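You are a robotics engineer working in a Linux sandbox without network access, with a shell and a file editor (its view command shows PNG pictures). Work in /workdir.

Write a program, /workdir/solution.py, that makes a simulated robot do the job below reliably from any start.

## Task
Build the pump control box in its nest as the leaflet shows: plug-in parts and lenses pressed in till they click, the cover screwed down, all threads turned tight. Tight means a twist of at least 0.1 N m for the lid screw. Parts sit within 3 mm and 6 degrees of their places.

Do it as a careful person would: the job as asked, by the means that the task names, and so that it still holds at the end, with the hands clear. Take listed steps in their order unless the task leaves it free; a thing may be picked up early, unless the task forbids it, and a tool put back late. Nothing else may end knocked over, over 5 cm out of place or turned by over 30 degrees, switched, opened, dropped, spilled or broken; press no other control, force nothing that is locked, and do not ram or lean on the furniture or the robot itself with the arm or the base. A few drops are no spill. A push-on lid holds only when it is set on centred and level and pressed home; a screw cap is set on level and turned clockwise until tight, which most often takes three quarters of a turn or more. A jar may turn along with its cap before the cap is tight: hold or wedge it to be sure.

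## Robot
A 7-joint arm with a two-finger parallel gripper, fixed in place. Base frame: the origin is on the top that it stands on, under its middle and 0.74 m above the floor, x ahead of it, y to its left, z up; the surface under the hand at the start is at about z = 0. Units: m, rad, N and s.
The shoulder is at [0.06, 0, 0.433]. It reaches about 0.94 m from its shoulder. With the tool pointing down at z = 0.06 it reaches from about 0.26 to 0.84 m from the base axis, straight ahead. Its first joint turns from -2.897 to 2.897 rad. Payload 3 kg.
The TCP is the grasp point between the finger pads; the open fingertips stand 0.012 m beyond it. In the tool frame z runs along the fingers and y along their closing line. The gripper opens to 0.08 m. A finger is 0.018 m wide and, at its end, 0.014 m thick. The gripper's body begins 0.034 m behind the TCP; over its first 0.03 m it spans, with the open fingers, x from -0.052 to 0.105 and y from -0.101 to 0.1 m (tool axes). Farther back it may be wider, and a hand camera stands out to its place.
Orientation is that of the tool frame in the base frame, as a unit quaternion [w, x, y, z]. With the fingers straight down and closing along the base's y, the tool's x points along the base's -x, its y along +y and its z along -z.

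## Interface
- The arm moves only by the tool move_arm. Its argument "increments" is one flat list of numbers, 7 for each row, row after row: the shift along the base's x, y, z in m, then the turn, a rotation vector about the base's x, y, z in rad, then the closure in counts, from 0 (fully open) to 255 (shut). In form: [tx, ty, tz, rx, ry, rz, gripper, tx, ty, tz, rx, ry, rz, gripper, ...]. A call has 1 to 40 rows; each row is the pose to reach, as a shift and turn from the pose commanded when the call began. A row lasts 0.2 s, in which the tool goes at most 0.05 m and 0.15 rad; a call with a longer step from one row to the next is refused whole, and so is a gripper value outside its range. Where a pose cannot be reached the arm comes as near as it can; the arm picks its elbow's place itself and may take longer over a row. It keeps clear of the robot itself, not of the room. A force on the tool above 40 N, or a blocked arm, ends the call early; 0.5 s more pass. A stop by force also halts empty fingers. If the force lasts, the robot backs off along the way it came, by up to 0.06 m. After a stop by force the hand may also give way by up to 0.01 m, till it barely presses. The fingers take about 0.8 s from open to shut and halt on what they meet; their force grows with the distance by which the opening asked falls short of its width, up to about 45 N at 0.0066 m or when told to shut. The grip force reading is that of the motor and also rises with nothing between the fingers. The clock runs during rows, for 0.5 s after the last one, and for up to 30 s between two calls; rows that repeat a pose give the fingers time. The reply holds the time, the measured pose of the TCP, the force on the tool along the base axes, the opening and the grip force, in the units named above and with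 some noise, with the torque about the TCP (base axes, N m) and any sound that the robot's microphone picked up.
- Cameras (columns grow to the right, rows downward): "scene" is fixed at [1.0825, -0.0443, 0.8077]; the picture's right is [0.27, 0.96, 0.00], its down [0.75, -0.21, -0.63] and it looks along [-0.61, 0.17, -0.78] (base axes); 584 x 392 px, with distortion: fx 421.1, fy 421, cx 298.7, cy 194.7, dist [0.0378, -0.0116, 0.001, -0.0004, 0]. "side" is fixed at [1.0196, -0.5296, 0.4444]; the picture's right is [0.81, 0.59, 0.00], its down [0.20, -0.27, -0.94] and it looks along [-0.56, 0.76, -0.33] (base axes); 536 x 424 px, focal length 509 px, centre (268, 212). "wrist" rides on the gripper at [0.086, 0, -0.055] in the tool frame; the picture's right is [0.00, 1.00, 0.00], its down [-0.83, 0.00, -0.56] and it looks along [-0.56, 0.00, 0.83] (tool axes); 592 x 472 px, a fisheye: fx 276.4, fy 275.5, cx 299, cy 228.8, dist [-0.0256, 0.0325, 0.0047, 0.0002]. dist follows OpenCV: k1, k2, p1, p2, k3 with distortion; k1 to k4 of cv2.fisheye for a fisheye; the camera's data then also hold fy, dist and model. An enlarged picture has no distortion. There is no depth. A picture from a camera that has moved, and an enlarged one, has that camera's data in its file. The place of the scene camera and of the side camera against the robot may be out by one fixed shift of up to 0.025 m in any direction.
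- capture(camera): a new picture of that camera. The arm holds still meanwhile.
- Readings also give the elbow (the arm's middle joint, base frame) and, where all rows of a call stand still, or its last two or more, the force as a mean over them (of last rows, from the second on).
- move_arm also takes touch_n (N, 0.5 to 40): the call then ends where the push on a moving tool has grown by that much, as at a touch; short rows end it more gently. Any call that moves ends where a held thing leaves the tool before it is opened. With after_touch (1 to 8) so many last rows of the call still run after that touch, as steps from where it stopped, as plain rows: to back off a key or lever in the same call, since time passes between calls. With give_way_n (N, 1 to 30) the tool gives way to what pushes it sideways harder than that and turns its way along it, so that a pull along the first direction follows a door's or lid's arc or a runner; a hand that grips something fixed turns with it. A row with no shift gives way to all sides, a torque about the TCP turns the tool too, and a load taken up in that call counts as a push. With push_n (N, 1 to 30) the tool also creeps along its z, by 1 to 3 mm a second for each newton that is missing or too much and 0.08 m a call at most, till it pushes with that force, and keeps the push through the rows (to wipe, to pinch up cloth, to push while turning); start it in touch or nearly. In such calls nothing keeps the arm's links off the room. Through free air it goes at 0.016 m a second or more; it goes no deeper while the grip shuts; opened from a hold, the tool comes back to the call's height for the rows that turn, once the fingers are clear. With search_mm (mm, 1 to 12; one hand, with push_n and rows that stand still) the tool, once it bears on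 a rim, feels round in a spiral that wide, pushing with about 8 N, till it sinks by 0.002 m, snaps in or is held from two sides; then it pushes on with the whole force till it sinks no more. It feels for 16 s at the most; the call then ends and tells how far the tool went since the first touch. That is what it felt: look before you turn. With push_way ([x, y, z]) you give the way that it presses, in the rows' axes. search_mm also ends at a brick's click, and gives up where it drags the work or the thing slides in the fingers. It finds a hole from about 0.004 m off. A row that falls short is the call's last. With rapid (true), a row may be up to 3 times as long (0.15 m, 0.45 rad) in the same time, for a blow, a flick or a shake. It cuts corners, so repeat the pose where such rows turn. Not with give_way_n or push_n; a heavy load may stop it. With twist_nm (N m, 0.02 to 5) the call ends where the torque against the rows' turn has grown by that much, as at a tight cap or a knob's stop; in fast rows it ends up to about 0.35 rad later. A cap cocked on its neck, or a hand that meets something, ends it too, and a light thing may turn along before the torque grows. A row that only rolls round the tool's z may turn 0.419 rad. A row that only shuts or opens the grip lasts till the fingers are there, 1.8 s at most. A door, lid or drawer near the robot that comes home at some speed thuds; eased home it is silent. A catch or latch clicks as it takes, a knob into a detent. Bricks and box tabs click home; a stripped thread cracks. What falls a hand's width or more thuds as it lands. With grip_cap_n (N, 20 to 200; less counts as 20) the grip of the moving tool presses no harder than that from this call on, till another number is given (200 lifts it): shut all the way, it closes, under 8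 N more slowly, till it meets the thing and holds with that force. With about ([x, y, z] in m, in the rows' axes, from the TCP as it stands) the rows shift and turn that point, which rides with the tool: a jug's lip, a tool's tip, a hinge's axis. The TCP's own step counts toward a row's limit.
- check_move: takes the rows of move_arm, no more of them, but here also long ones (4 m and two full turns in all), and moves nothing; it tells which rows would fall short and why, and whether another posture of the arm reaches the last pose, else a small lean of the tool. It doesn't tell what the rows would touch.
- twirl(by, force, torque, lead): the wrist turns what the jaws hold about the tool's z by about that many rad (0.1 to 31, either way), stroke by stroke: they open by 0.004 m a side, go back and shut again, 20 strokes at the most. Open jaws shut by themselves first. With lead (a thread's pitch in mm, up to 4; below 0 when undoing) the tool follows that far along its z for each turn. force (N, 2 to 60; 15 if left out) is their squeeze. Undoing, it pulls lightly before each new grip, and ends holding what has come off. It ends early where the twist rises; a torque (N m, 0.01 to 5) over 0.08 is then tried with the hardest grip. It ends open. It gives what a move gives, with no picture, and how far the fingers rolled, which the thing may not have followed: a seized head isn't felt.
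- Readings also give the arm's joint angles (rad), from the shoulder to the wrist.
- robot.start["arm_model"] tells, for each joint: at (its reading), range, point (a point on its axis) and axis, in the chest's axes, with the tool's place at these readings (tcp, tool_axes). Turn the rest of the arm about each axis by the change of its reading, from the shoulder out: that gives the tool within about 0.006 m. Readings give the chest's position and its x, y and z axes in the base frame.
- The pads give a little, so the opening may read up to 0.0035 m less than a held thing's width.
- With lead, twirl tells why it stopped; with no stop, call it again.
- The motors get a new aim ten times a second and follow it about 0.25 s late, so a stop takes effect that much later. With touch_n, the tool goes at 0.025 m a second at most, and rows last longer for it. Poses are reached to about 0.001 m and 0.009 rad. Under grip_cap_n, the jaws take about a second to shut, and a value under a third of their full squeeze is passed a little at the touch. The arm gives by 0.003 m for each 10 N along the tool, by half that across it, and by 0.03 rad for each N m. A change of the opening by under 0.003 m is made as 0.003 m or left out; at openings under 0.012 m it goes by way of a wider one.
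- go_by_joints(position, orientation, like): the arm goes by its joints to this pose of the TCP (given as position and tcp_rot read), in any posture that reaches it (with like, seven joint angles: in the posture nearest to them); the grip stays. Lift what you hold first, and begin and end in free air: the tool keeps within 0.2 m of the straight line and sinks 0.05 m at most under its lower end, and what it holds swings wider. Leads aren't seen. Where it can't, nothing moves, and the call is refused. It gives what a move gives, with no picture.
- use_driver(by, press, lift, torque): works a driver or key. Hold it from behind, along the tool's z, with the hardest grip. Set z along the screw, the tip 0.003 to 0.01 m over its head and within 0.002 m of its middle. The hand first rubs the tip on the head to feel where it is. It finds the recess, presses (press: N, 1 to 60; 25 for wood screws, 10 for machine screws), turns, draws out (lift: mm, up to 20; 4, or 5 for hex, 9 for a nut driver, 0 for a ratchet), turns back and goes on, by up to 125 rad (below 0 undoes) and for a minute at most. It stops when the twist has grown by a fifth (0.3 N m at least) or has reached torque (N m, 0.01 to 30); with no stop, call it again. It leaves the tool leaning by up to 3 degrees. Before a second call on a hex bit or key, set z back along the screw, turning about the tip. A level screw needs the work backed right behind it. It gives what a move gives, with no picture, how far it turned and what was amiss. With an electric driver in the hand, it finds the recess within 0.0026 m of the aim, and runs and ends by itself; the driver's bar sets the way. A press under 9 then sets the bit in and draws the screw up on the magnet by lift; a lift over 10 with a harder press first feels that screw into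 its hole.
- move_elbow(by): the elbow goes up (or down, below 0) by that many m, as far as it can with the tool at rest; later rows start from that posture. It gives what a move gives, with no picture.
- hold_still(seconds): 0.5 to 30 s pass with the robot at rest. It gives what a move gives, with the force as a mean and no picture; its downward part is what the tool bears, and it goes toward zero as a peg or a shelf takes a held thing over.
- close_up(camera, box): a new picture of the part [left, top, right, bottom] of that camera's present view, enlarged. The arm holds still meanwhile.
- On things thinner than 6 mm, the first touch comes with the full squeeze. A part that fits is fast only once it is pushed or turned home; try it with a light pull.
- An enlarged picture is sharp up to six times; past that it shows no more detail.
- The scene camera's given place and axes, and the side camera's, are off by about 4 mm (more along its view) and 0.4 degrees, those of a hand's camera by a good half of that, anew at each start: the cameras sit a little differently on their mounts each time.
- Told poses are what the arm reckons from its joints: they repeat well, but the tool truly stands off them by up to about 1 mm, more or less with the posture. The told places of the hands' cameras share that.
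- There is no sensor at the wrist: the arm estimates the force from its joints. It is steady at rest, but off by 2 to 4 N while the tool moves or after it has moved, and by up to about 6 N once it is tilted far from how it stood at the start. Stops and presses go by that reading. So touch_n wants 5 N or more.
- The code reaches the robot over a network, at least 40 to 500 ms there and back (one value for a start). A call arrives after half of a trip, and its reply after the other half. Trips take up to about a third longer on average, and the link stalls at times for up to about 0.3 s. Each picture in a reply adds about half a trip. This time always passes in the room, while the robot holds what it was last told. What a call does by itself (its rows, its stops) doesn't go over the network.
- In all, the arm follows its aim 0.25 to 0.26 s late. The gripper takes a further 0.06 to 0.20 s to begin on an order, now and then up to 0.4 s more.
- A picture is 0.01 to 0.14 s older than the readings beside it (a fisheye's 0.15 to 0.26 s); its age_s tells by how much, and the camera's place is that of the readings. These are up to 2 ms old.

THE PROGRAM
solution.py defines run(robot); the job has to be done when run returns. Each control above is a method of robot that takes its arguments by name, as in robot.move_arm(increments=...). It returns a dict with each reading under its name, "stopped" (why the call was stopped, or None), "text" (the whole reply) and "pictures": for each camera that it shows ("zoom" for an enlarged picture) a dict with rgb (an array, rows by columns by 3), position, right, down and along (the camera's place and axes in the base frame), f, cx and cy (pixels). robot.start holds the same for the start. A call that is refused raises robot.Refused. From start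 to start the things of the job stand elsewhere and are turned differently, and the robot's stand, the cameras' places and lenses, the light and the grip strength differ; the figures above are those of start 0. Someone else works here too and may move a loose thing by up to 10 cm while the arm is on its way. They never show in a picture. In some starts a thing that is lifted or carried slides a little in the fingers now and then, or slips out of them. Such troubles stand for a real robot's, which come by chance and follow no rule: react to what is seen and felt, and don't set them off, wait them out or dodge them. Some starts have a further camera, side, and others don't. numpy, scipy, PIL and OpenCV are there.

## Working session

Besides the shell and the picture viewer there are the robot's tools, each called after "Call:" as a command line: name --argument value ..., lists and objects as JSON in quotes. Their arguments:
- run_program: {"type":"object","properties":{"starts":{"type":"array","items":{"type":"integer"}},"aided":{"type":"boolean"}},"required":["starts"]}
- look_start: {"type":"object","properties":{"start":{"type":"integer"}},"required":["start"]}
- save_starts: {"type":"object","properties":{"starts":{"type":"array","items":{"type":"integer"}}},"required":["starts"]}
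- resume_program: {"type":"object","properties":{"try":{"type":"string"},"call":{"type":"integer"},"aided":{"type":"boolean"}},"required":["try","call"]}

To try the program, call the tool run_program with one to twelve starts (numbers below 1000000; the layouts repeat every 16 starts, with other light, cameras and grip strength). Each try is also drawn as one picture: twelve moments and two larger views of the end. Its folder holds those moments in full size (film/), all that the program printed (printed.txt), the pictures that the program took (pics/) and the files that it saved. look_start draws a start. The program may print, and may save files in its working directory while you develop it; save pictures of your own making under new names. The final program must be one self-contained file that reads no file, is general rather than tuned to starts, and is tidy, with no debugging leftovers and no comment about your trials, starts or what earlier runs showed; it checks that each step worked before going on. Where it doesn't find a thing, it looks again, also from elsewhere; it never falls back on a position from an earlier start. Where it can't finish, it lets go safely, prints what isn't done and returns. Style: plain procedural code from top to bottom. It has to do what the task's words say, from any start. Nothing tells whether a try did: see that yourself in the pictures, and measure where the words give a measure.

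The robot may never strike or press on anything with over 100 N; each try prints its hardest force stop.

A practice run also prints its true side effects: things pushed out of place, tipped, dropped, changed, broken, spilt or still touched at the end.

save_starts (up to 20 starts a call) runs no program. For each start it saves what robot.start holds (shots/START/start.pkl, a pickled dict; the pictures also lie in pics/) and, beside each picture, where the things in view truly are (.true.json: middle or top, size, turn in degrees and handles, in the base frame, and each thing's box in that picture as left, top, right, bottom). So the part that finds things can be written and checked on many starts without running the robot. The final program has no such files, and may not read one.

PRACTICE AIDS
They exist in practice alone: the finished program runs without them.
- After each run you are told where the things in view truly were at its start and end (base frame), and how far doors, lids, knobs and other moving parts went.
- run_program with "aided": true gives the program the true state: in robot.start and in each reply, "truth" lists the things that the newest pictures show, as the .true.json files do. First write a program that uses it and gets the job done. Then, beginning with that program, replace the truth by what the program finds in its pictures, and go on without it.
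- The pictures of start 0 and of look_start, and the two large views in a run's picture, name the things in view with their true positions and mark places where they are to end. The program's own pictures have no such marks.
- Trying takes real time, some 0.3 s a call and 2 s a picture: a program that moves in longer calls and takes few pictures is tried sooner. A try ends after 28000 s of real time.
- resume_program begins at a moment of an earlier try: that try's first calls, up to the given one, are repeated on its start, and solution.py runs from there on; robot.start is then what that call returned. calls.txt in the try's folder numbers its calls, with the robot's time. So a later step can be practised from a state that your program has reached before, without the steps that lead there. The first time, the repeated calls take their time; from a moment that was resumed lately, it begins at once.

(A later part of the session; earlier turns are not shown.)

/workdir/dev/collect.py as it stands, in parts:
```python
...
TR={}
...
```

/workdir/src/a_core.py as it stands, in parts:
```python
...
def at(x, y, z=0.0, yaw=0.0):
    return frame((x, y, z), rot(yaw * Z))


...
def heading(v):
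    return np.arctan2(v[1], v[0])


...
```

```bash
cd /workdir && ls && ls src dev && cat src/a_core.py src/c_arm.py src/d_cam.py
```

```text
all_truth.txt
dev
pics
runs
shots
solution.py
src
start0
dev:
M_board.npy
ba.py
base.py
board_cams.pkl
collect.py
e1.py
e10.py
e11.py
e12.py
e13.py
e2.py
e3.py
e4.py
e5.py
e6.py
e7.py
e8.py
e9.py
m1.py
m2.py
m3.py
mos.py
pr.sh
tr.py

src:
a_core.py
c_arm.py
d_cam.py
"""Builds the pump control box in its nest, in the order of the leaflet.

Lengths are in mm, angles in rad, and a pose is a 4 x 4 matrix in the robot's base frame.
A thing's own frame lies in the middle of its underside, x along its long side.
"""
import itertools
import re
from types import SimpleNamespace

import cv2
import numpy as np
from numpy.linalg import inv, norm
from scipy.optimize import least_squares
from scipy.spatial.transform import Rotation

cell = SimpleNamespace()    # all that is known about the robot and the bench


# ---------------------------------------------------------------- poses

X, Y, Z = np.eye(3)
DOWN = np.diag([-1.0, 1.0, -1.0])


def rot(vector):
    return cv2.Rodrigues(np.asarray(vector, float))[0]


def rotvec(R):
    return Rotation.from_matrix(R).as_rotvec()


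def frame(place, R=np.eye(3)):
    T = np.eye(4)
    T[:3, :3], T[:3, 3] = R, place
    return T


def at(x, y, z=0.0, yaw=0.0):
    return frame((x, y, z), rot(yaw * Z))


def shifted(T, shift):
    return frame(T[:3, 3] + shift, T[:3, :3])


def apply(T, points):
    return np.asarray(points, float) @ T[:3, :3].T + T[:3, 3]


def unit(v):
    return v / (norm(v, axis=-1, keepdims=True) + 1e-12)


def wrap(angle):
    return (angle + np.pi) % (2 * np.pi) - np.pi


def heading(v):
    return np.arctan2(v[1], v[0])


def toward(angle):
    return np.array([np.cos(angle), np.sin(angle), 0.0])


def angle_between(a, b):
    return np.arctan2(norm(np.cross(a, b)), a @ b)


def swing(a, b):
    """The shortest turn from direction a to direction b, as a rotation vector."""
    return unit(np.cross(a, b)) * angle_between(a, b)


def hand(place, yaw, pitch=0.0):
    """A tool pose whose camera looks toward yaw; a positive pitch raises the camera."""
    return frame(place, rot(yaw * Z) @ rot(pitch * Y) @ DOWN)


def bearing(place):
    return heading(place - cell.shoulder)


def wrist_roll(T):
    """The tool's turn against the arm's plane, in the range of the last joint, and its lean."""
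    lean = swing(-Z, T[:3, 2])
    yaw = heading(-(rot(-lean) @ T[:3, 0]))
    return wrap(yaw - bearing(T[:3, 3]) - 0.78) + 0.78, lean


def glide(A, B, step, turn_step=0.13):
    """Evenly spaced tool poses from A (left out) to B."""
    (roll_a, lean_a), (roll_b, lean_b) = wrist_roll(A), wrist_roll(B)
    a, b = A[:3, 3], B[:3, 3]
    turn = roll_b - roll_a + wrap(bearing(b) - bearing(a))
    n = int(np.ceil(max(norm(b - a) / step, np.hypot(turn, norm(lean_b - lean_a)) / turn_step, 1)))
    return [frame(a + t * (b - a), rot(lean_a + t * (lean_b - lean_a))
                  @ rot((bearing(a) + roll_a + t * turn) * Z) @ DOWN)
            for t in np.arange(1, n + 1) / n]


# ---------------------------------------------------------------- the arm

def note(reply):
    """Keeps the readings of a reply."""
    if "position" in reply:
        w, x, y, z = reply["tcp_rot"]
        cell.tool = frame(1000 * np.array(reply["position"]), Rotation.from_quat([x, y, z, w]).as_matrix())
        cell.gap = 1000 * reply["finger_gap"]
        cell.force = np.array(reply["contact_force"])
        cell.elbow = 1000 * np.array(reply["elbow"])
    cell.heard += str(reply.get("heard", ""))
    return reply


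def rows_for(poses):
    closure = float(np.clip(255 * (1 - cell.opening / 80), 0, 255))
    return [float(v) for T in poses for v in
            (*(T[:3, 3] - cell.aim[:3, 3]) / 1000, *rotvec(T[:3, :3] @ cell.aim[:3, :3].T), closure)]


def send(poses, **options):
    """Runs the tool through the poses, 0.2 s each; gives the reason of a stop, or None."""
    for first in range(0, len(poses), 22):
        part = poses[first:first + 22]
        moved = norm(part[-1][:3, 3] - cell.aim[:3, 3])
        reply = note(cell.robot.move_arm(increments=rows_for(part), **options))
        cell.aim = part[-1]
        miss = cell.tool[:3, 3] - cell.aim[:3, 3]
        twist = rotvec(cell.tool[:3, :3] @ cell.aim[:3, :3].T)
        if reply["stopped"]:
            cell.aim = cell.tool if norm(twist) > 0.015 else shifted(cell.aim, miss)
            return reply["stopped"]
        if moved > 1.5:
            share = 1.0 if norm(miss) > 2 or norm(twist) > 0.03 else 0.4
            turn = rot(share * twist) if moved > 20 else np.eye(3)
            cell.aim = frame(cell.aim[:3, 3] + share * miss, turn @ cell.aim[:3, :3])
    return None


def move(*goals, step=30.0, **options):
    """Moves in straight lines through the goals, step mm in each row."""
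    poses, last = [], cell.aim
    for goal in goals:
        poses += glide(last, goal, step)
        last = goal
    return send(poses, **options)


def set_fingers(opening, **options):
    cell.opening = opening
    send([cell.aim], **options)


def raise_elbow():
    """Brings the elbow back over the arm when it has drifted to one side."""
    side = toward(bearing(cell.tool[:3, 3] - 207 * cell.tool[:3, 2]) + np.pi / 2)
    if abs((cell.elbow - cell.shoulder) @ side) > 60:
        note(cell.robot.move_elbow(by=0.2))


# ---------------------------------------------------------------- the hand camera

MOUNT = frame((86, 0, -55), np.array([[0, 1, 0], [-0.8269, 0, -0.5624], [-0.5624, 0, 0.8269]]).T)


def nudge(x):
    """A small displacement: three shifts in mm, three turns in degrees."""
    return frame(x[:3], rot(np.radians(x[3:6])))


def view_of(picture):
    u, _, vt = np.linalg.svd(np.array([picture[axis] for axis in ("right", "down", "along")]).T)
    told = frame(1000 * np.array(picture["position"]), u @ vt)
    return SimpleNamespace(rgb=picture["rgb"], told=told, pose=told @ cell.eye, tool=told @ inv(MOUNT),
                           f=np.array([picture["f"], picture.get("fy", picture["f"])]),
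                           centre=np.array([picture["cx"], picture["cy"]]),
                           fisheye=picture["dist"] if picture.get("model") == "fisheye" else None,
                           size=np.array(picture["rgb"].shape[1::-1]), gap=cell.gap, soft=None, slopes={})


def project(view, points, pose=None):
    pose = view.pose if pose is None else pose
    p = (np.asarray(points, float) - pose[:3, 3]) @ pose[:3, :3]
    if view.fisheye is None:
        return p[..., :2] / np.maximum(p[..., 2:], 1.0) * view.f + view.centre
    r = norm(p[..., :2], axis=-1, keepdims=True) + 1e-9
    t = np.arctan2(r, p[..., 2:])
    k = view.fisheye
    return p[..., :2] / r * t * (1 + k[0] * t ** 2 + k[1] * t ** 4 + k[2] * t ** 6 + k[3] * t ** 8) * view.f + view.centre


def capture():
    return view_of(note(cell.robot.capture(camera="wrist"))["pictures"]["wrist"])


def enlarge(place, radius):
    """An enlarged picture of what lies within radius of a place."""
    eye = cell.tool @ MOUNT @ cell.eye
    half = np.clip(cell.lens.f[0] * np.arctan(radius / norm(place - eye[:3, 3])), 36, 200)
    middle = np.clip(project(cell.lens, place, eye), half, cell.lens.size - half)
    box = [int(v) for v in (*(middle - half), *(middle + half))]
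    return view_of(note(cell.robot.close_up(camera="wrist", box=box))["pictures"]["zoom"])
```

```bash
cd /workdir && cat dev/collect.py && cat dev/ba.py && cat dev/tr.py dev/mos.py dev/pr.sh
```

```text
import pickle
def keep(name,v):
    cv2.imwrite(name+'.png',v.rgb[:,:,::-1]); pickle.dump(v,open(name+'.pkl','wb'))
_note=note
def note(r):
    for t in r.get('truth') or []: TR[(t['name'],tuple(t['centre']))]=t
    cell.last=r
    if r.get('stopped'): print('STOP',r['stopped'])
    return _note(r)
TR={}
def run(robot):
    cell.robot,cell.heard,cell.eye,cell.opening=robot,'',np.eye(4),80
    note(robot.start); cell.aim=cell.tool; cell.shoulder=np.array([60.,0,433]); cell.lens=view_of(robot.start['pictures']['wrist'])
    move(frame([*cell.tool[:2,3],380],cell.tool[:3,:3]))
    for k,a in enumerate(np.radians([-25,15,55,95])):
        move(hand(cell.shoulder*[1,1,0]+420*toward(a)+380*Z,a),step=45); raise_elbow(); keep(f'sw{k}',capture())
    g=[t for t in TR.values() if t['name']=='green lamp lens'][0]
    B=at(*(np.array(g['centre'][:2])*1000),0,np.radians(g['yaw']))@at(-175,-35)
    yb=heading(B[:3,0]); parts=[t for t in TR.values() if max(t['size'])<0.06]
    for k,(x,y,rel) in enumerate([(-470,90,1.57),(-240,40,1.57),(-230,-130,2.7),(0,200,0.5),(130,-90,0),(330,-90,0),(280,60,0)]):
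        P=apply(B,[x,y,0]); a=bearing(P)+rel; T=P-44*toward(a)+310*Z
        r=norm((T-cell.shoulder)[:2]); T=T+toward(bearing(T))*(np.clip(r,290,740)-r)
        move(hand(T,a),step=45); raise_elbow(); v=capture(); keep(f'st{k}',v); print(k,cell.last['joint angles'],(cell.tool[:3,3]-T).round(1))
        for t in list(parts):
            c=np.array(t['centre'])*1000; u=project(v,c)
            if norm((c-P)[:2])<150 and 30<u[1]<262:
                keep(f"z{k}_{t['name'].replace(' ','-')}_{c[0]:.0f}",enlarge(c,45)); parts.remove(t)
        if k==3: keep('leaf',enlarge(apply(B,[0,220,130]),330))
        if k in(5,6): keep(f'drv{k}',enlarge(apply(B,[415,20,90]),150))
    for k,rel in enumerate([-1.5,0,1.5,3.0]):
        P=apply(B,[0,0,30]); a=bearing(P)+rel
        move(hand(P+20*toward(a)+[0,0,280 if k==0 else 200],a),step=45); raise_elbow(); keep(f'cal{k}',enlarge(P,130))
    pickle.dump((B,list(TR.values())),open('truth.pkl','wb'))
import sys; sys.path.insert(0,'/workdir/dev')
from base import *
import glob
from scipy.optimize import least_squares
from scipy.sparse import lil_matrix
def load(pat): return [dict(pickle.load(open(f,'rb')),name=f) for f in sorted(glob.glob(pat))]
def camR(c):
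    M=np.stack([c['right'],c['down'],c['along']],1); u,s,vt=np.linalg.svd(M); return u@vt
def corrected(c,x):
    R=camR(c); d=dict(c); d['position']=c['position']+R@x[:3]; R=R@Rot.from_rotvec(x[3:6]).as_matrix()
    d['right'],d['down'],d['along']=R.T; return d
def ortho(c,ctr,yaw,z,half,res):
    nx,ny=int(2*half[0]/res),int(2*half[1]/res)
    a,b=np.meshgrid((np.arange(nx)-nx/2+.5)*res,-(np.arange(ny)-ny/2+.5)*res)
    P=np.stack([a,b,0*a],-1).reshape(-1,3)@Rz(yaw).T+[ctr[0],ctr[1],z]
    uv=project(c,P).reshape(ny,nx,2).astype(np.float32)
    return cv2.remap(c['rgb'],uv[...,0],uv[...,1],cv2.INTER_CUBIC),uv,P.reshape(ny,nx,3)
def tracks(cs,ctr,z,half,res,tol=0.012):
    sift=cv2.SIFT_create(contrastThreshold=0.02); F=[]
    for c in cs:
        im,uv,P=ortho(c,ctr,0,z,half,res)
        g=cv2.cvtColor(im,cv2.COLOR_RGB2GRAY)
        m=((uv[...,0]>8)&(uv[...,0]<584)&(uv[...,1]>8)&(uv[...,1]<584)).astype(np.uint8)
        k,d=sift.detectAndCompute(g,m); pts=np.array([q.pt for q in k],np.float32)-0.25
        U=cv2.remap(uv,pts[:,0:1],pts[:,1:2],cv2.INTER_LINEAR)[:,0]
        F.append((pts*res,d,U))
    M=[]
    for i in range(len(cs)):
        for j in range(i):
            for m,n in cv2.BFMatcher().knnMatch(F[i][1],F[j][1],k=2):
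                if m.distance<0.7*n.distance and np.linalg.norm(F[i][0][m.queryIdx]-F[j][0][m.trainIdx])<tol:
                    M.append((i,j,*F[i][2][m.queryIdx],*F[j][2][m.trainIdx]))
    return np.array(M)
def rays(c,U):
    d=((U[:,0:1]-c['cx'])/c['f'])*c['right']+((U[:,1:2]-c['cy'])/c['f'])*c['down']+c['along']
    return d/np.linalg.norm(d,axis=1,keepdims=True)
def epi(cs,M):
    I=M[:,0].astype(int);J=M[:,1].astype(int)
    A=np.zeros((len(M),3));B=A.copy();PA=A.copy();PB=A.copy()
    for k,c in enumerate(cs):
        A[I==k]=rays(c,M[I==k,2:4]);PA[I==k]=c['position'];B[J==k]=rays(c,M[J==k,4:6]);PB[J==k]=c['position']
    n=np.cross(A,B); nn=np.linalg.norm(n,axis=1,keepdims=True); n/=nn
    t=np.einsum('ij,ij->i',np.cross(PB-PA,B),n)/nn[:,0]
    return np.einsum('ij,ij->i',PB-PA,n), PA+A*t[:,None]
def epia(cs,M):
    e,P=epi(cs,M)
    pos=np.array([c['position'] for c in cs])
    d=np.linalg.norm(P-pos[M[:,0].astype(int)],axis=1)+np.linalg.norm(P-pos[M[:,1].astype(int)],axis=1)
    return e/d*0.4,P
TC=np.array([[0,1,0],[-0.8269,0,-0.5624],[-0.5624,0,0.8269]]).T
def grid(im,res,step=0.01):
    im=np.ascontiguousarray(im); h,w=im.shape[:2]
    for k in range(-30,31):
        x=int(round(w/2+k*step/res-.5)); y=int(round(h/2-k*step/res-.5))
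        if 0<=x<w:
            for yy in range(0,h,int(step/res)): pass
            cv2.line(im,(x,0),(x,12),(255,255,0),1); cv2.putText(im,str(int(round(k*step*1000))),(x-10,24),0,0.4,(255,255,0),1)
        if 0<=y<h:
            cv2.line(im,(0,y),(12,y),(255,255,0),1); cv2.putText(im,str(int(round(k*step*1000))),(14,y+4),0,0.4,(255,255,0),1)
    for i in range(-30,31):
        for j in range(-30,31):
            x=int(round(w/2+i*step/res-.5)); y=int(round(h/2-j*step/res-.5))
            if 0<=x<w and 0<=y<h: cv2.circle(im,(x,y),1,(255,0,255),-1)
    return im
def stack(cs,ctr,yaw,z,half,res):
    L=[]
    for c in cs:
        im,uv,P=ortho(c,ctr,yaw,z,half,res); im=im.astype(np.float32)
        im[(uv[...,0]<1)|(uv[...,0]>590)|(uv[...,1]<1)|(uv[...,1]>590)]=np.nan; L.append(im)
    return np.nan_to_num(np.nanmedian(L,0)).astype(np.uint8)
def cor(x): x=np.array(x,float); return np.r_[TC.T@x[:3],TC.T@x[3:6]]*1e-3
def sweep(cs,ctr,yaw,half,res,zs):
    out=[]
    for z in zs:
        L=[]
        for c in cs:
            im=ortho(c,ctr,yaw,z,half,res)[0].astype(np.float32)
            im=cv2.GaussianBlur(im,(0,0),1.0)
            g=np.stack([cv2.Sobel(im,cv2.CV_32F,1,0),cv2.Sobel(im,cv2.CV_32F,0,1)])
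            L.append(np.sqrt((g**2).sum((0,3))))
        L=np.array(L); L-=L.mean((1,2),keepdims=True); L/=L.std((1,2),keepdims=True)
        out.append((L.mean(0)**2).mean())
    return np.array(out)
def seg(a,b,step=0.002):
    a=np.array(a,float);b=np.array(b,float); n=max(2,int(round(np.linalg.norm(b-a)/step))) if step<1 else step
    t=(np.arange(n)[:,None]+.5)/n; return np.hstack([a+t*(b-a),np.tile((b-a)/np.linalg.norm(b-a),(n,1))])
def rect(cx,cy,z,L,W,cut=0.001,n=10):
    x,y=L/2,W/2
    return np.vstack([seg([cx-x+cut,cy-y,z],[cx+x-cut,cy-y,z],n),seg([cx+x,cy-y+cut,z],[cx+x,cy+y-cut,z],n),seg([cx+x-cut,cy+y,z],[cx-x+cut,cy+y,z],n),seg([cx-x,cy+y-cut,z],[cx-x,cy-y+cut,z],n)])
def circ(cx,cy,z,D,n=24):
    a=np.arange(n)*2*np.pi/n; return np.stack([cx+D/2*np.cos(a),cy+D/2*np.sin(a),z+0*a,-np.sin(a),np.cos(a),0*a],1)
def place(E,x,y,z,yaw,rx=0,ry=0):
    R=Rot.from_rotvec([rx,ry,0]).as_matrix()@Rz(yaw); return np.hstack([E[:,:3]@R.T+[x,y,z],E[:,3:]@R.T])
def facing(c,E):
    # keep edges whose outward side faces away from the camera (silhouettes of a top face)
    n=np.stack([E[:,4],-E[:,3]],1); return np.einsum('ij,ij->i',n,c['position'][:2]-E[:,:2])<0.003
def hits(c,E,reach):
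    if 'sm' not in c: c['sm']=cv2.GaussianBlur(np.sqrt(c['rgb'].astype(np.float32)),(0,0),0.8)
    u=project(c,E[:,:3]); t=project(c,E[:,:3]+E[:,3:]*1e-4)-u; t/=np.linalg.norm(t,axis=1,keepdims=True)
    n=np.stack([t[:,1],-t[:,0]],1)
    sc=np.median(c['f']/((E[:,:3]-c['position'])@c['along'])); k=max(2.5,reach*sc)
    s=np.arange(-np.ceil(k)-1,np.ceil(k)+1.1,0.5)
    pr=0
    for a in (-2,-1,0,1,2):
        q=(u[:,None]+a*t[:,None]+s[None,:,None]*n[:,None]).astype(np.float32)
        pr=pr+cv2.remap(c['sm'],q[...,0],q[...,1],cv2.INTER_LINEAR,borderMode=cv2.BORDER_REPLICATE)/5
    g=np.linalg.norm(pr[:,2:]-pr[:,:-2],axis=2); s=s[1:-1]
    pk=np.zeros_like(g); pk[:,1:-1]=np.where((g[:,1:-1]>=g[:,:-2])&(g[:,1:-1]>g[:,2:]),g[:,1:-1],0)
    i=np.clip((pk*np.exp(-0.5*(s/k)**2)).argmax(1),1,len(s)-2); r=np.arange(len(u))
    a,b,cc=g[r,i-1],g[r,i],g[r,i+1]; off=s[i]+0.25*(a-cc)/np.minimum(a-2*b+cc,-1e-6)
    w=np.clip(pk[r,i]/0.4,0,1)*(pk[r,i]>0.1)*((u>4)&(u<np.array(c['rgb'].shape[1::-1])-5)).all(1)
    return u+off[:,None]*n,n,w/sc*1e3
def fit(cs,model,x0,reaches,prior=None,sil=False,camf=None,fs=0.08):
    x=np.array(x0,float); x0=x.copy()
    for reach in reaches:
        H=[]
        for k,c in enumerate(cs):
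            cc=camf(x,k) if camf else c
            E=model(x,cc); h=list(hits(cc,E,reach)); c['sm']=cc['sm']
            if sil is not False: h[2]=h[2]*(facing(cc,E) if sil is True else (facing(cc,E)|sil))
            H.append(h)
        def f(x):
            o=[]
            for k,c in enumerate(cs):
                cc=camf(x,k) if camf else c
                o.append(((project(cc,model(x,cc)[:,:3])-H[k][0])*H[k][1]).sum(1)*H[k][2])
            e=np.concatenate(o); s=max(fs,reach*200); e=np.sign(e)*np.sqrt(np.log1p((e/s)**2))
            return e if prior is None else np.r_[e,(x-x0)/prior]
        r=least_squares(f,x,x_scale=1.0,diff_step=None,max_nfev=15); x=r.x
    W=np.concatenate([h[2] for h in H]); e=np.sqrt(np.expm1(r.fun[:len(W)]**2))*max(fs,reach*200)
    return x,np.median(e[W>0]),(W>0).mean()
def draw(c,E,col=(255,0,255),s=1):
    im=cv2.resize(c['rgb'],None,fx=s,fy=s,interpolation=cv2.INTER_CUBIC)
    for u in (project(c,E[:,:3])+.5)*s-.5:
        if abs(u).max()<5000: cv2.circle(im,tuple((u*16).astype(int)),16,col,-1,cv2.LINE_AA,4)
    return im[:,:,::-1]
SPH=np.array([[1,0,0],[0,1,0],[0,0,1],[.707,.707,0],[.707,0,.707],[0,.707,.707],[.577,.577,.577]])
SG=np.array([[i,j,k] for i in(-1,1) for j in(-1,1) for k in(-1,1)])
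def block(L,W,z0,z1,r=0.,y=0):
    h=np.array([L/2,W/2,(z1-z0)/2])-r
    return (SG[:,None]*(h+r*(SPH if r else np.zeros((1,3))))).reshape(-1,3)+[0,y,(z0+z1)/2]
def lathe(*prof):
    a=np.arange(32)*np.pi/16
    return np.vstack([np.stack([d/2*np.cos(a),d/2*np.sin(a),z+0*a],1) for d,z in prof])
def sil_idx(c,pieces,step=8):
    U=[project(c,p).astype(np.float32) for p in pieces]; H=[cv2.convexHull(u,returnPoints=False)[:,0] for u in U]; out=[]
    for k,(u,h) in enumerate(zip(U,H)):
        nx=np.roll(h,-1); ln=np.linalg.norm(u[nx]-u[h],axis=1); cum=np.r_[0,np.cumsum(ln)]
        for s in np.arange(step/2,cum[-1],step):
            i=np.searchsorted(cum,s)-1; t=(s-cum[i])/ln[i]; q=u[h[i]]*(1-t)+u[nx[i]]*t
            if all(cv2.pointPolygonTest(U[j][H[j]],(float(q[0]),float(q[1])),True)<-1 for j in range(len(U)) if j!=k): out.append((k,h[i],nx[i],t))
    return out
def sil_pts(pieces,idx):
    A=np.array([pieces[k][a] for k,a,b,t in idx]);B=np.array([pieces[k][b] for k,a,b,t in idx]);t=np.array([i[3] for i in idx])[:,None]
    return np.hstack([A+t*(B-A),(B-A)/np.linalg.norm(B-A,axis=1,keepdims=True)])
import json, numpy as np
def truth(s):
    d={}
    for cam in ['scene','wrist','side']:
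        try: L=json.load(open(f'/workdir/shots/{s}/pics/000_{cam}.true.json'))['things']
        except FileNotFoundError: continue
        for t in L: d[(t['name'],tuple(t['centre']))]=t
    return list(d.values())
import sys, cv2, numpy as np, os
def mos(files, cols, out, size=None):
    ims=[]
    for f in files:
        im=cv2.imread(f)
        if im is None: print('missing',f); continue
        ims.append((f,im))
    H=max(i.shape[0] for _,i in ims); W=max(i.shape[1] for _,i in ims)
    if size: 
        s=size/W; W=size; H=int(H*s)
    else: s=1
    tiles=[]
    for f,im in ims:
        if s!=1: im=cv2.resize(im,None,fx=s,fy=s,interpolation=cv2.INTER_AREA if s<1 else cv2.INTER_CUBIC)[:H,:W]
        t=np.zeros((H,W,3),np.uint8); t[:im.shape[0],:im.shape[1]]=im
        cv2.putText(t,os.path.basename(f)[:-4],(4,16),0,0.5,(0,0,0),3); cv2.putText(t,os.path.basename(f)[:-4],(4,16),0,0.5,(0,255,255),1)
        tiles.append(t)
    while len(tiles)%cols: tiles.append(np.zeros((H,W,3),np.uint8))
    cv2.imwrite(out,np.vstack([np.hstack(tiles[i:i+cols]) for i in range(0,len(tiles),cols)]))
if __name__=='__main__':
    a=sys.argv[1:]; size=None
    if a[0].startswith('-s'): size=int(a[0][2:]); a=a[1:]
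    mos(a[1:],int(a[0]),'/workdir/pics/m.png',size)
cat $1/printed.txt | grep -v '^  *t=' | grep -v '(592' | grep -v '^settle' | cut -c1-330 | sed 's/dr \[[^]]*\]//; s/{.mean force.: [^]]*\]//; s/.stops so far.*40 N.//; s/T \[[^]]*\]//'
```

```bash
cd /workdir && sed -i "s/; print(k,cell.last\['joint angles'\],(cell.tool\[:3,3\]-T).round(1))//" dev/collect.py && python3 - <<'E'
s=open('/workdir/dev/collect.py').read()
s=s.replace("""    B=at(*(np.array(g['centre'][:2])*1000),0,np.radians(g['yaw']))@at(-175,-35)""","""    r_=[t for t in TR.values() if t['name']=='red lamp lens'][0]
    B=at(*(np.array(g['centre'][:2])*1000),0,heading(np.array(r_['centre'])-g['centre']))@at(-175,-35)""")
open('/workdir/dev/collect.py','w').write(s)
E
grep -n "lens" all_truth.txt | head -8; cat src/a_core.py src/c_arm.py src/d_cam.py dev/collect.py > solution.py; grep -n "print" solution.py; head -30 all_truth.txt
```

```text
15:   green lamp lens [0.625, 0.3, 0.014] [0.017, 0.017, 0.02] 0.0 0
16:   red lamp lens [0.67, 0.3, 0.014] [0.017, 0.017, 0.02] 0.0 0
32:   green lamp lens [0.654, -0.23, 0.014] [0.017, 0.017, 0.02] -45.0 0
33:   red lamp lens [0.686, -0.262, 0.014] [0.017, 0.017, 0.02] -45.0 0
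49:   green lamp lens [0.625, 0.3, 0.014] [0.017, 0.017, 0.02] 0.0 0
50:   red lamp lens [0.67, 0.3, 0.014] [0.017, 0.017, 0.02] 0.0 0
66:   green lamp lens [0.625, 0.3, 0.014] [0.017, 0.017, 0.02] 0.0 0
67:   red lamp lens [0.67, 0.3, 0.014] [0.017, 0.017, 0.02] 0.0 0
212:    if r.get('stopped'): print('STOP',r['stopped'])
--- 0
   cable grommet [0.391, 0.08, 0.009] [0.026, 0.011, 0.018] -12.0 0
   cable grommet [0.252, 0.163, 0.009] [0.026, 0.011, 0.018] 11.0 0
   cable grommet [0.177, 0.058, 0.009] [0.026, 0.011, 0.018] 27.0 0
   control board [0.207, 0.342, 0.014] [0.15, 0.114, 0.028] -4.0 0
   control box cover [-0.039, 0.327, 0.029] [0.2, 0.152, 0.058] 10.0 0
   mains plug [0.649, 0.135, 0.013] [0.026, 0.012, 0.025] 36.0 0
   motor plug [0.575, 0.079, 0.013] [0.033, 0.012, 0.025] 10.0 0
   sensor plug [0.754, 0.242, 0.013] [0.019, 0.012, 0.025] 25.0 0
   fuse carrier [0.792, 0.14, 0.012] [0.028, 0.01, 0.024] 3.0 0
   fuse carrier [0.86, 0.191, 0.012] [0.028, 0.01, 0.024] -24.0 0
   motor relay [0.637, 0.234, 0.018] [0.029, 0.017, 0.036] 24.0 0
   program module [0.576, 0.142, 0.016] [0.035, 0.008, 0.032] -30.0 0
   plug-in capacitor [0.727, 0.13, 0.022] [0.028, 0.028, 0.043] -1.0 0
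   green lamp lens [0.625, 0.3, 0.014] [0.017, 0.017, 0.02] 0.0 0
   red lamp lens [0.67, 0.3, 0.014] [0.017, 0.017, 0.02] 0.0 0
   lid screw [0.715, 0.3, 0.016] [0.011, 0.011, 0.024] 0.0 0
--- 1
   cable grommet [0.322, -0.048, 0.009] [0.026, 0.011, 0.018] -58.0 0
   cable grommet [0.276, -0.046, 0.009] [0.026, 0.011, 0.018] -36.0 0
   cable grommet [0.291, 0.029, 0.009] [0.026, 0.011, 0.018] -1.0 0
   control board [0.383, 0.078, 0.014] [0.15, 0.114, 0.028] -39.0 0
   control box cover [0.245, 0.284, 0.029] [0.2, 0.152, 0.058] -37.0 0
   mains plug [0.609, -0.278, 0.013] [0.026, 0.012, 0.025] -3.0 0
   motor plug [0.448, -0.347, 0.013] [0.033, 0.012, 0.025] -40.0 0
   sensor plug [0.597, -0.476, 0.013] [0.019, 0.012, 0.025] -50.0 0
   fuse carrier [0.561, -0.494, 0.012] [0.028, 0.01, 0.024] -87.0 0
   fuse carrier [0.709, -0.452, 0.012] [0.028, 0.01, 0.024] -59.0 0
   motor relay [0.438, -0.283, 0.018] [0.029, 0.017, 0.036] -38.0 0
   program module [0.5, -0.336, 0.016] [0.035, 0.008, 0.032] -25.0 0
```

Call:
run_program --starts '[0]' --aided true

```text
start 0: the program ran to its end; ended at 48 s after 48 calls; force stops 0; side effects: none; picture: runs/017_start0/film.png
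truly, at the start (base frame, m): cable grommet middle [0.391, 0.08, 0.009], turned -12.0 degrees; cable grommet middle [0.252, 0.163, 0.009], turned 11.0 degrees; cable grommet middle [0.177, 0.058, 0.009], turned 27.0 degrees; control board middle [0.207, 0.342, 0.014], turned -4.0 degrees; control box cover middle [-0.039, 0.327, 0.029], turned 10.0 degrees; mains plug middle [0.649, 0.135, 0.013], turned 36.0 degrees; motor plug middle [0.575, 0.079, 0.013], turned 10.0 degrees; sensor plug middle [0.754, 0.242, 0.013], turned 25.0 degrees; fuse carrier middle [0.792, 0.14, 0.012], turned 3.0 degrees; fuse carrier middle [0.86, 0.191, 0.012], turned -24.0 degrees; motor relay middle [0.637, 0.234, 0.018], turned 24.0 degrees; program module middle [0.576, 0.142, 0.016], turned -30.0 degrees; plug-in capacitor middle [0.727, 0.13, 0.022], turned -1.0 degrees; green lamp lens middle [0.625, 0.3, 0.014], turned 0.0 degrees; red lamp lens middle [0.67, 0.3, 0.014], turned 0.0 degrees; lid screw middle [0.715, 0.3, 0.016], turned 0.0 degrees
truly, at the end (base frame, m): cable grommet middle [0.391, 0.08, 0.009], turned -12.0 degrees; cable grommet middle [0.252, 0.163, 0.009], turned 11.0 degrees; cable grommet middle [0.177, 0.058, 0.009], turned 27.0 degrees; control board middle [0.207, 0.342, 0.014], turned -4.0 degrees; control box cover middle [-0.039, 0.327, 0.029], turned 10.0 degrees; mains plug middle [0.649, 0.135, 0.013], turned 36.0 degrees; motor plug middle [0.575, 0.079, 0.013], turned 10.0 degrees; sensor plug middle [0.754, 0.242, 0.013], turned 25.0 degrees; fuse carrier middle [0.792, 0.14, 0.012], turned 3.0 degrees; fuse carrier middle [0.86, 0.191, 0.012], turned -24.0 degrees; motor relay middle [0.637, 0.234, 0.018], turned 24.0 degrees;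 program module middle [0.576, 0.142, 0.016], turned -30.0 degrees; plug-in capacitor middle [0.727, 0.13, 0.022], turned -1.0 degrees; green lamp lens middle [0.625, 0.3, 0.014], turned 0.0 degrees; red lamp lens middle [0.67, 0.3, 0.014], turned 0.0 degrees; lid screw middle [0.715, 0.3, 0.016], turned 0.0 degrees
```

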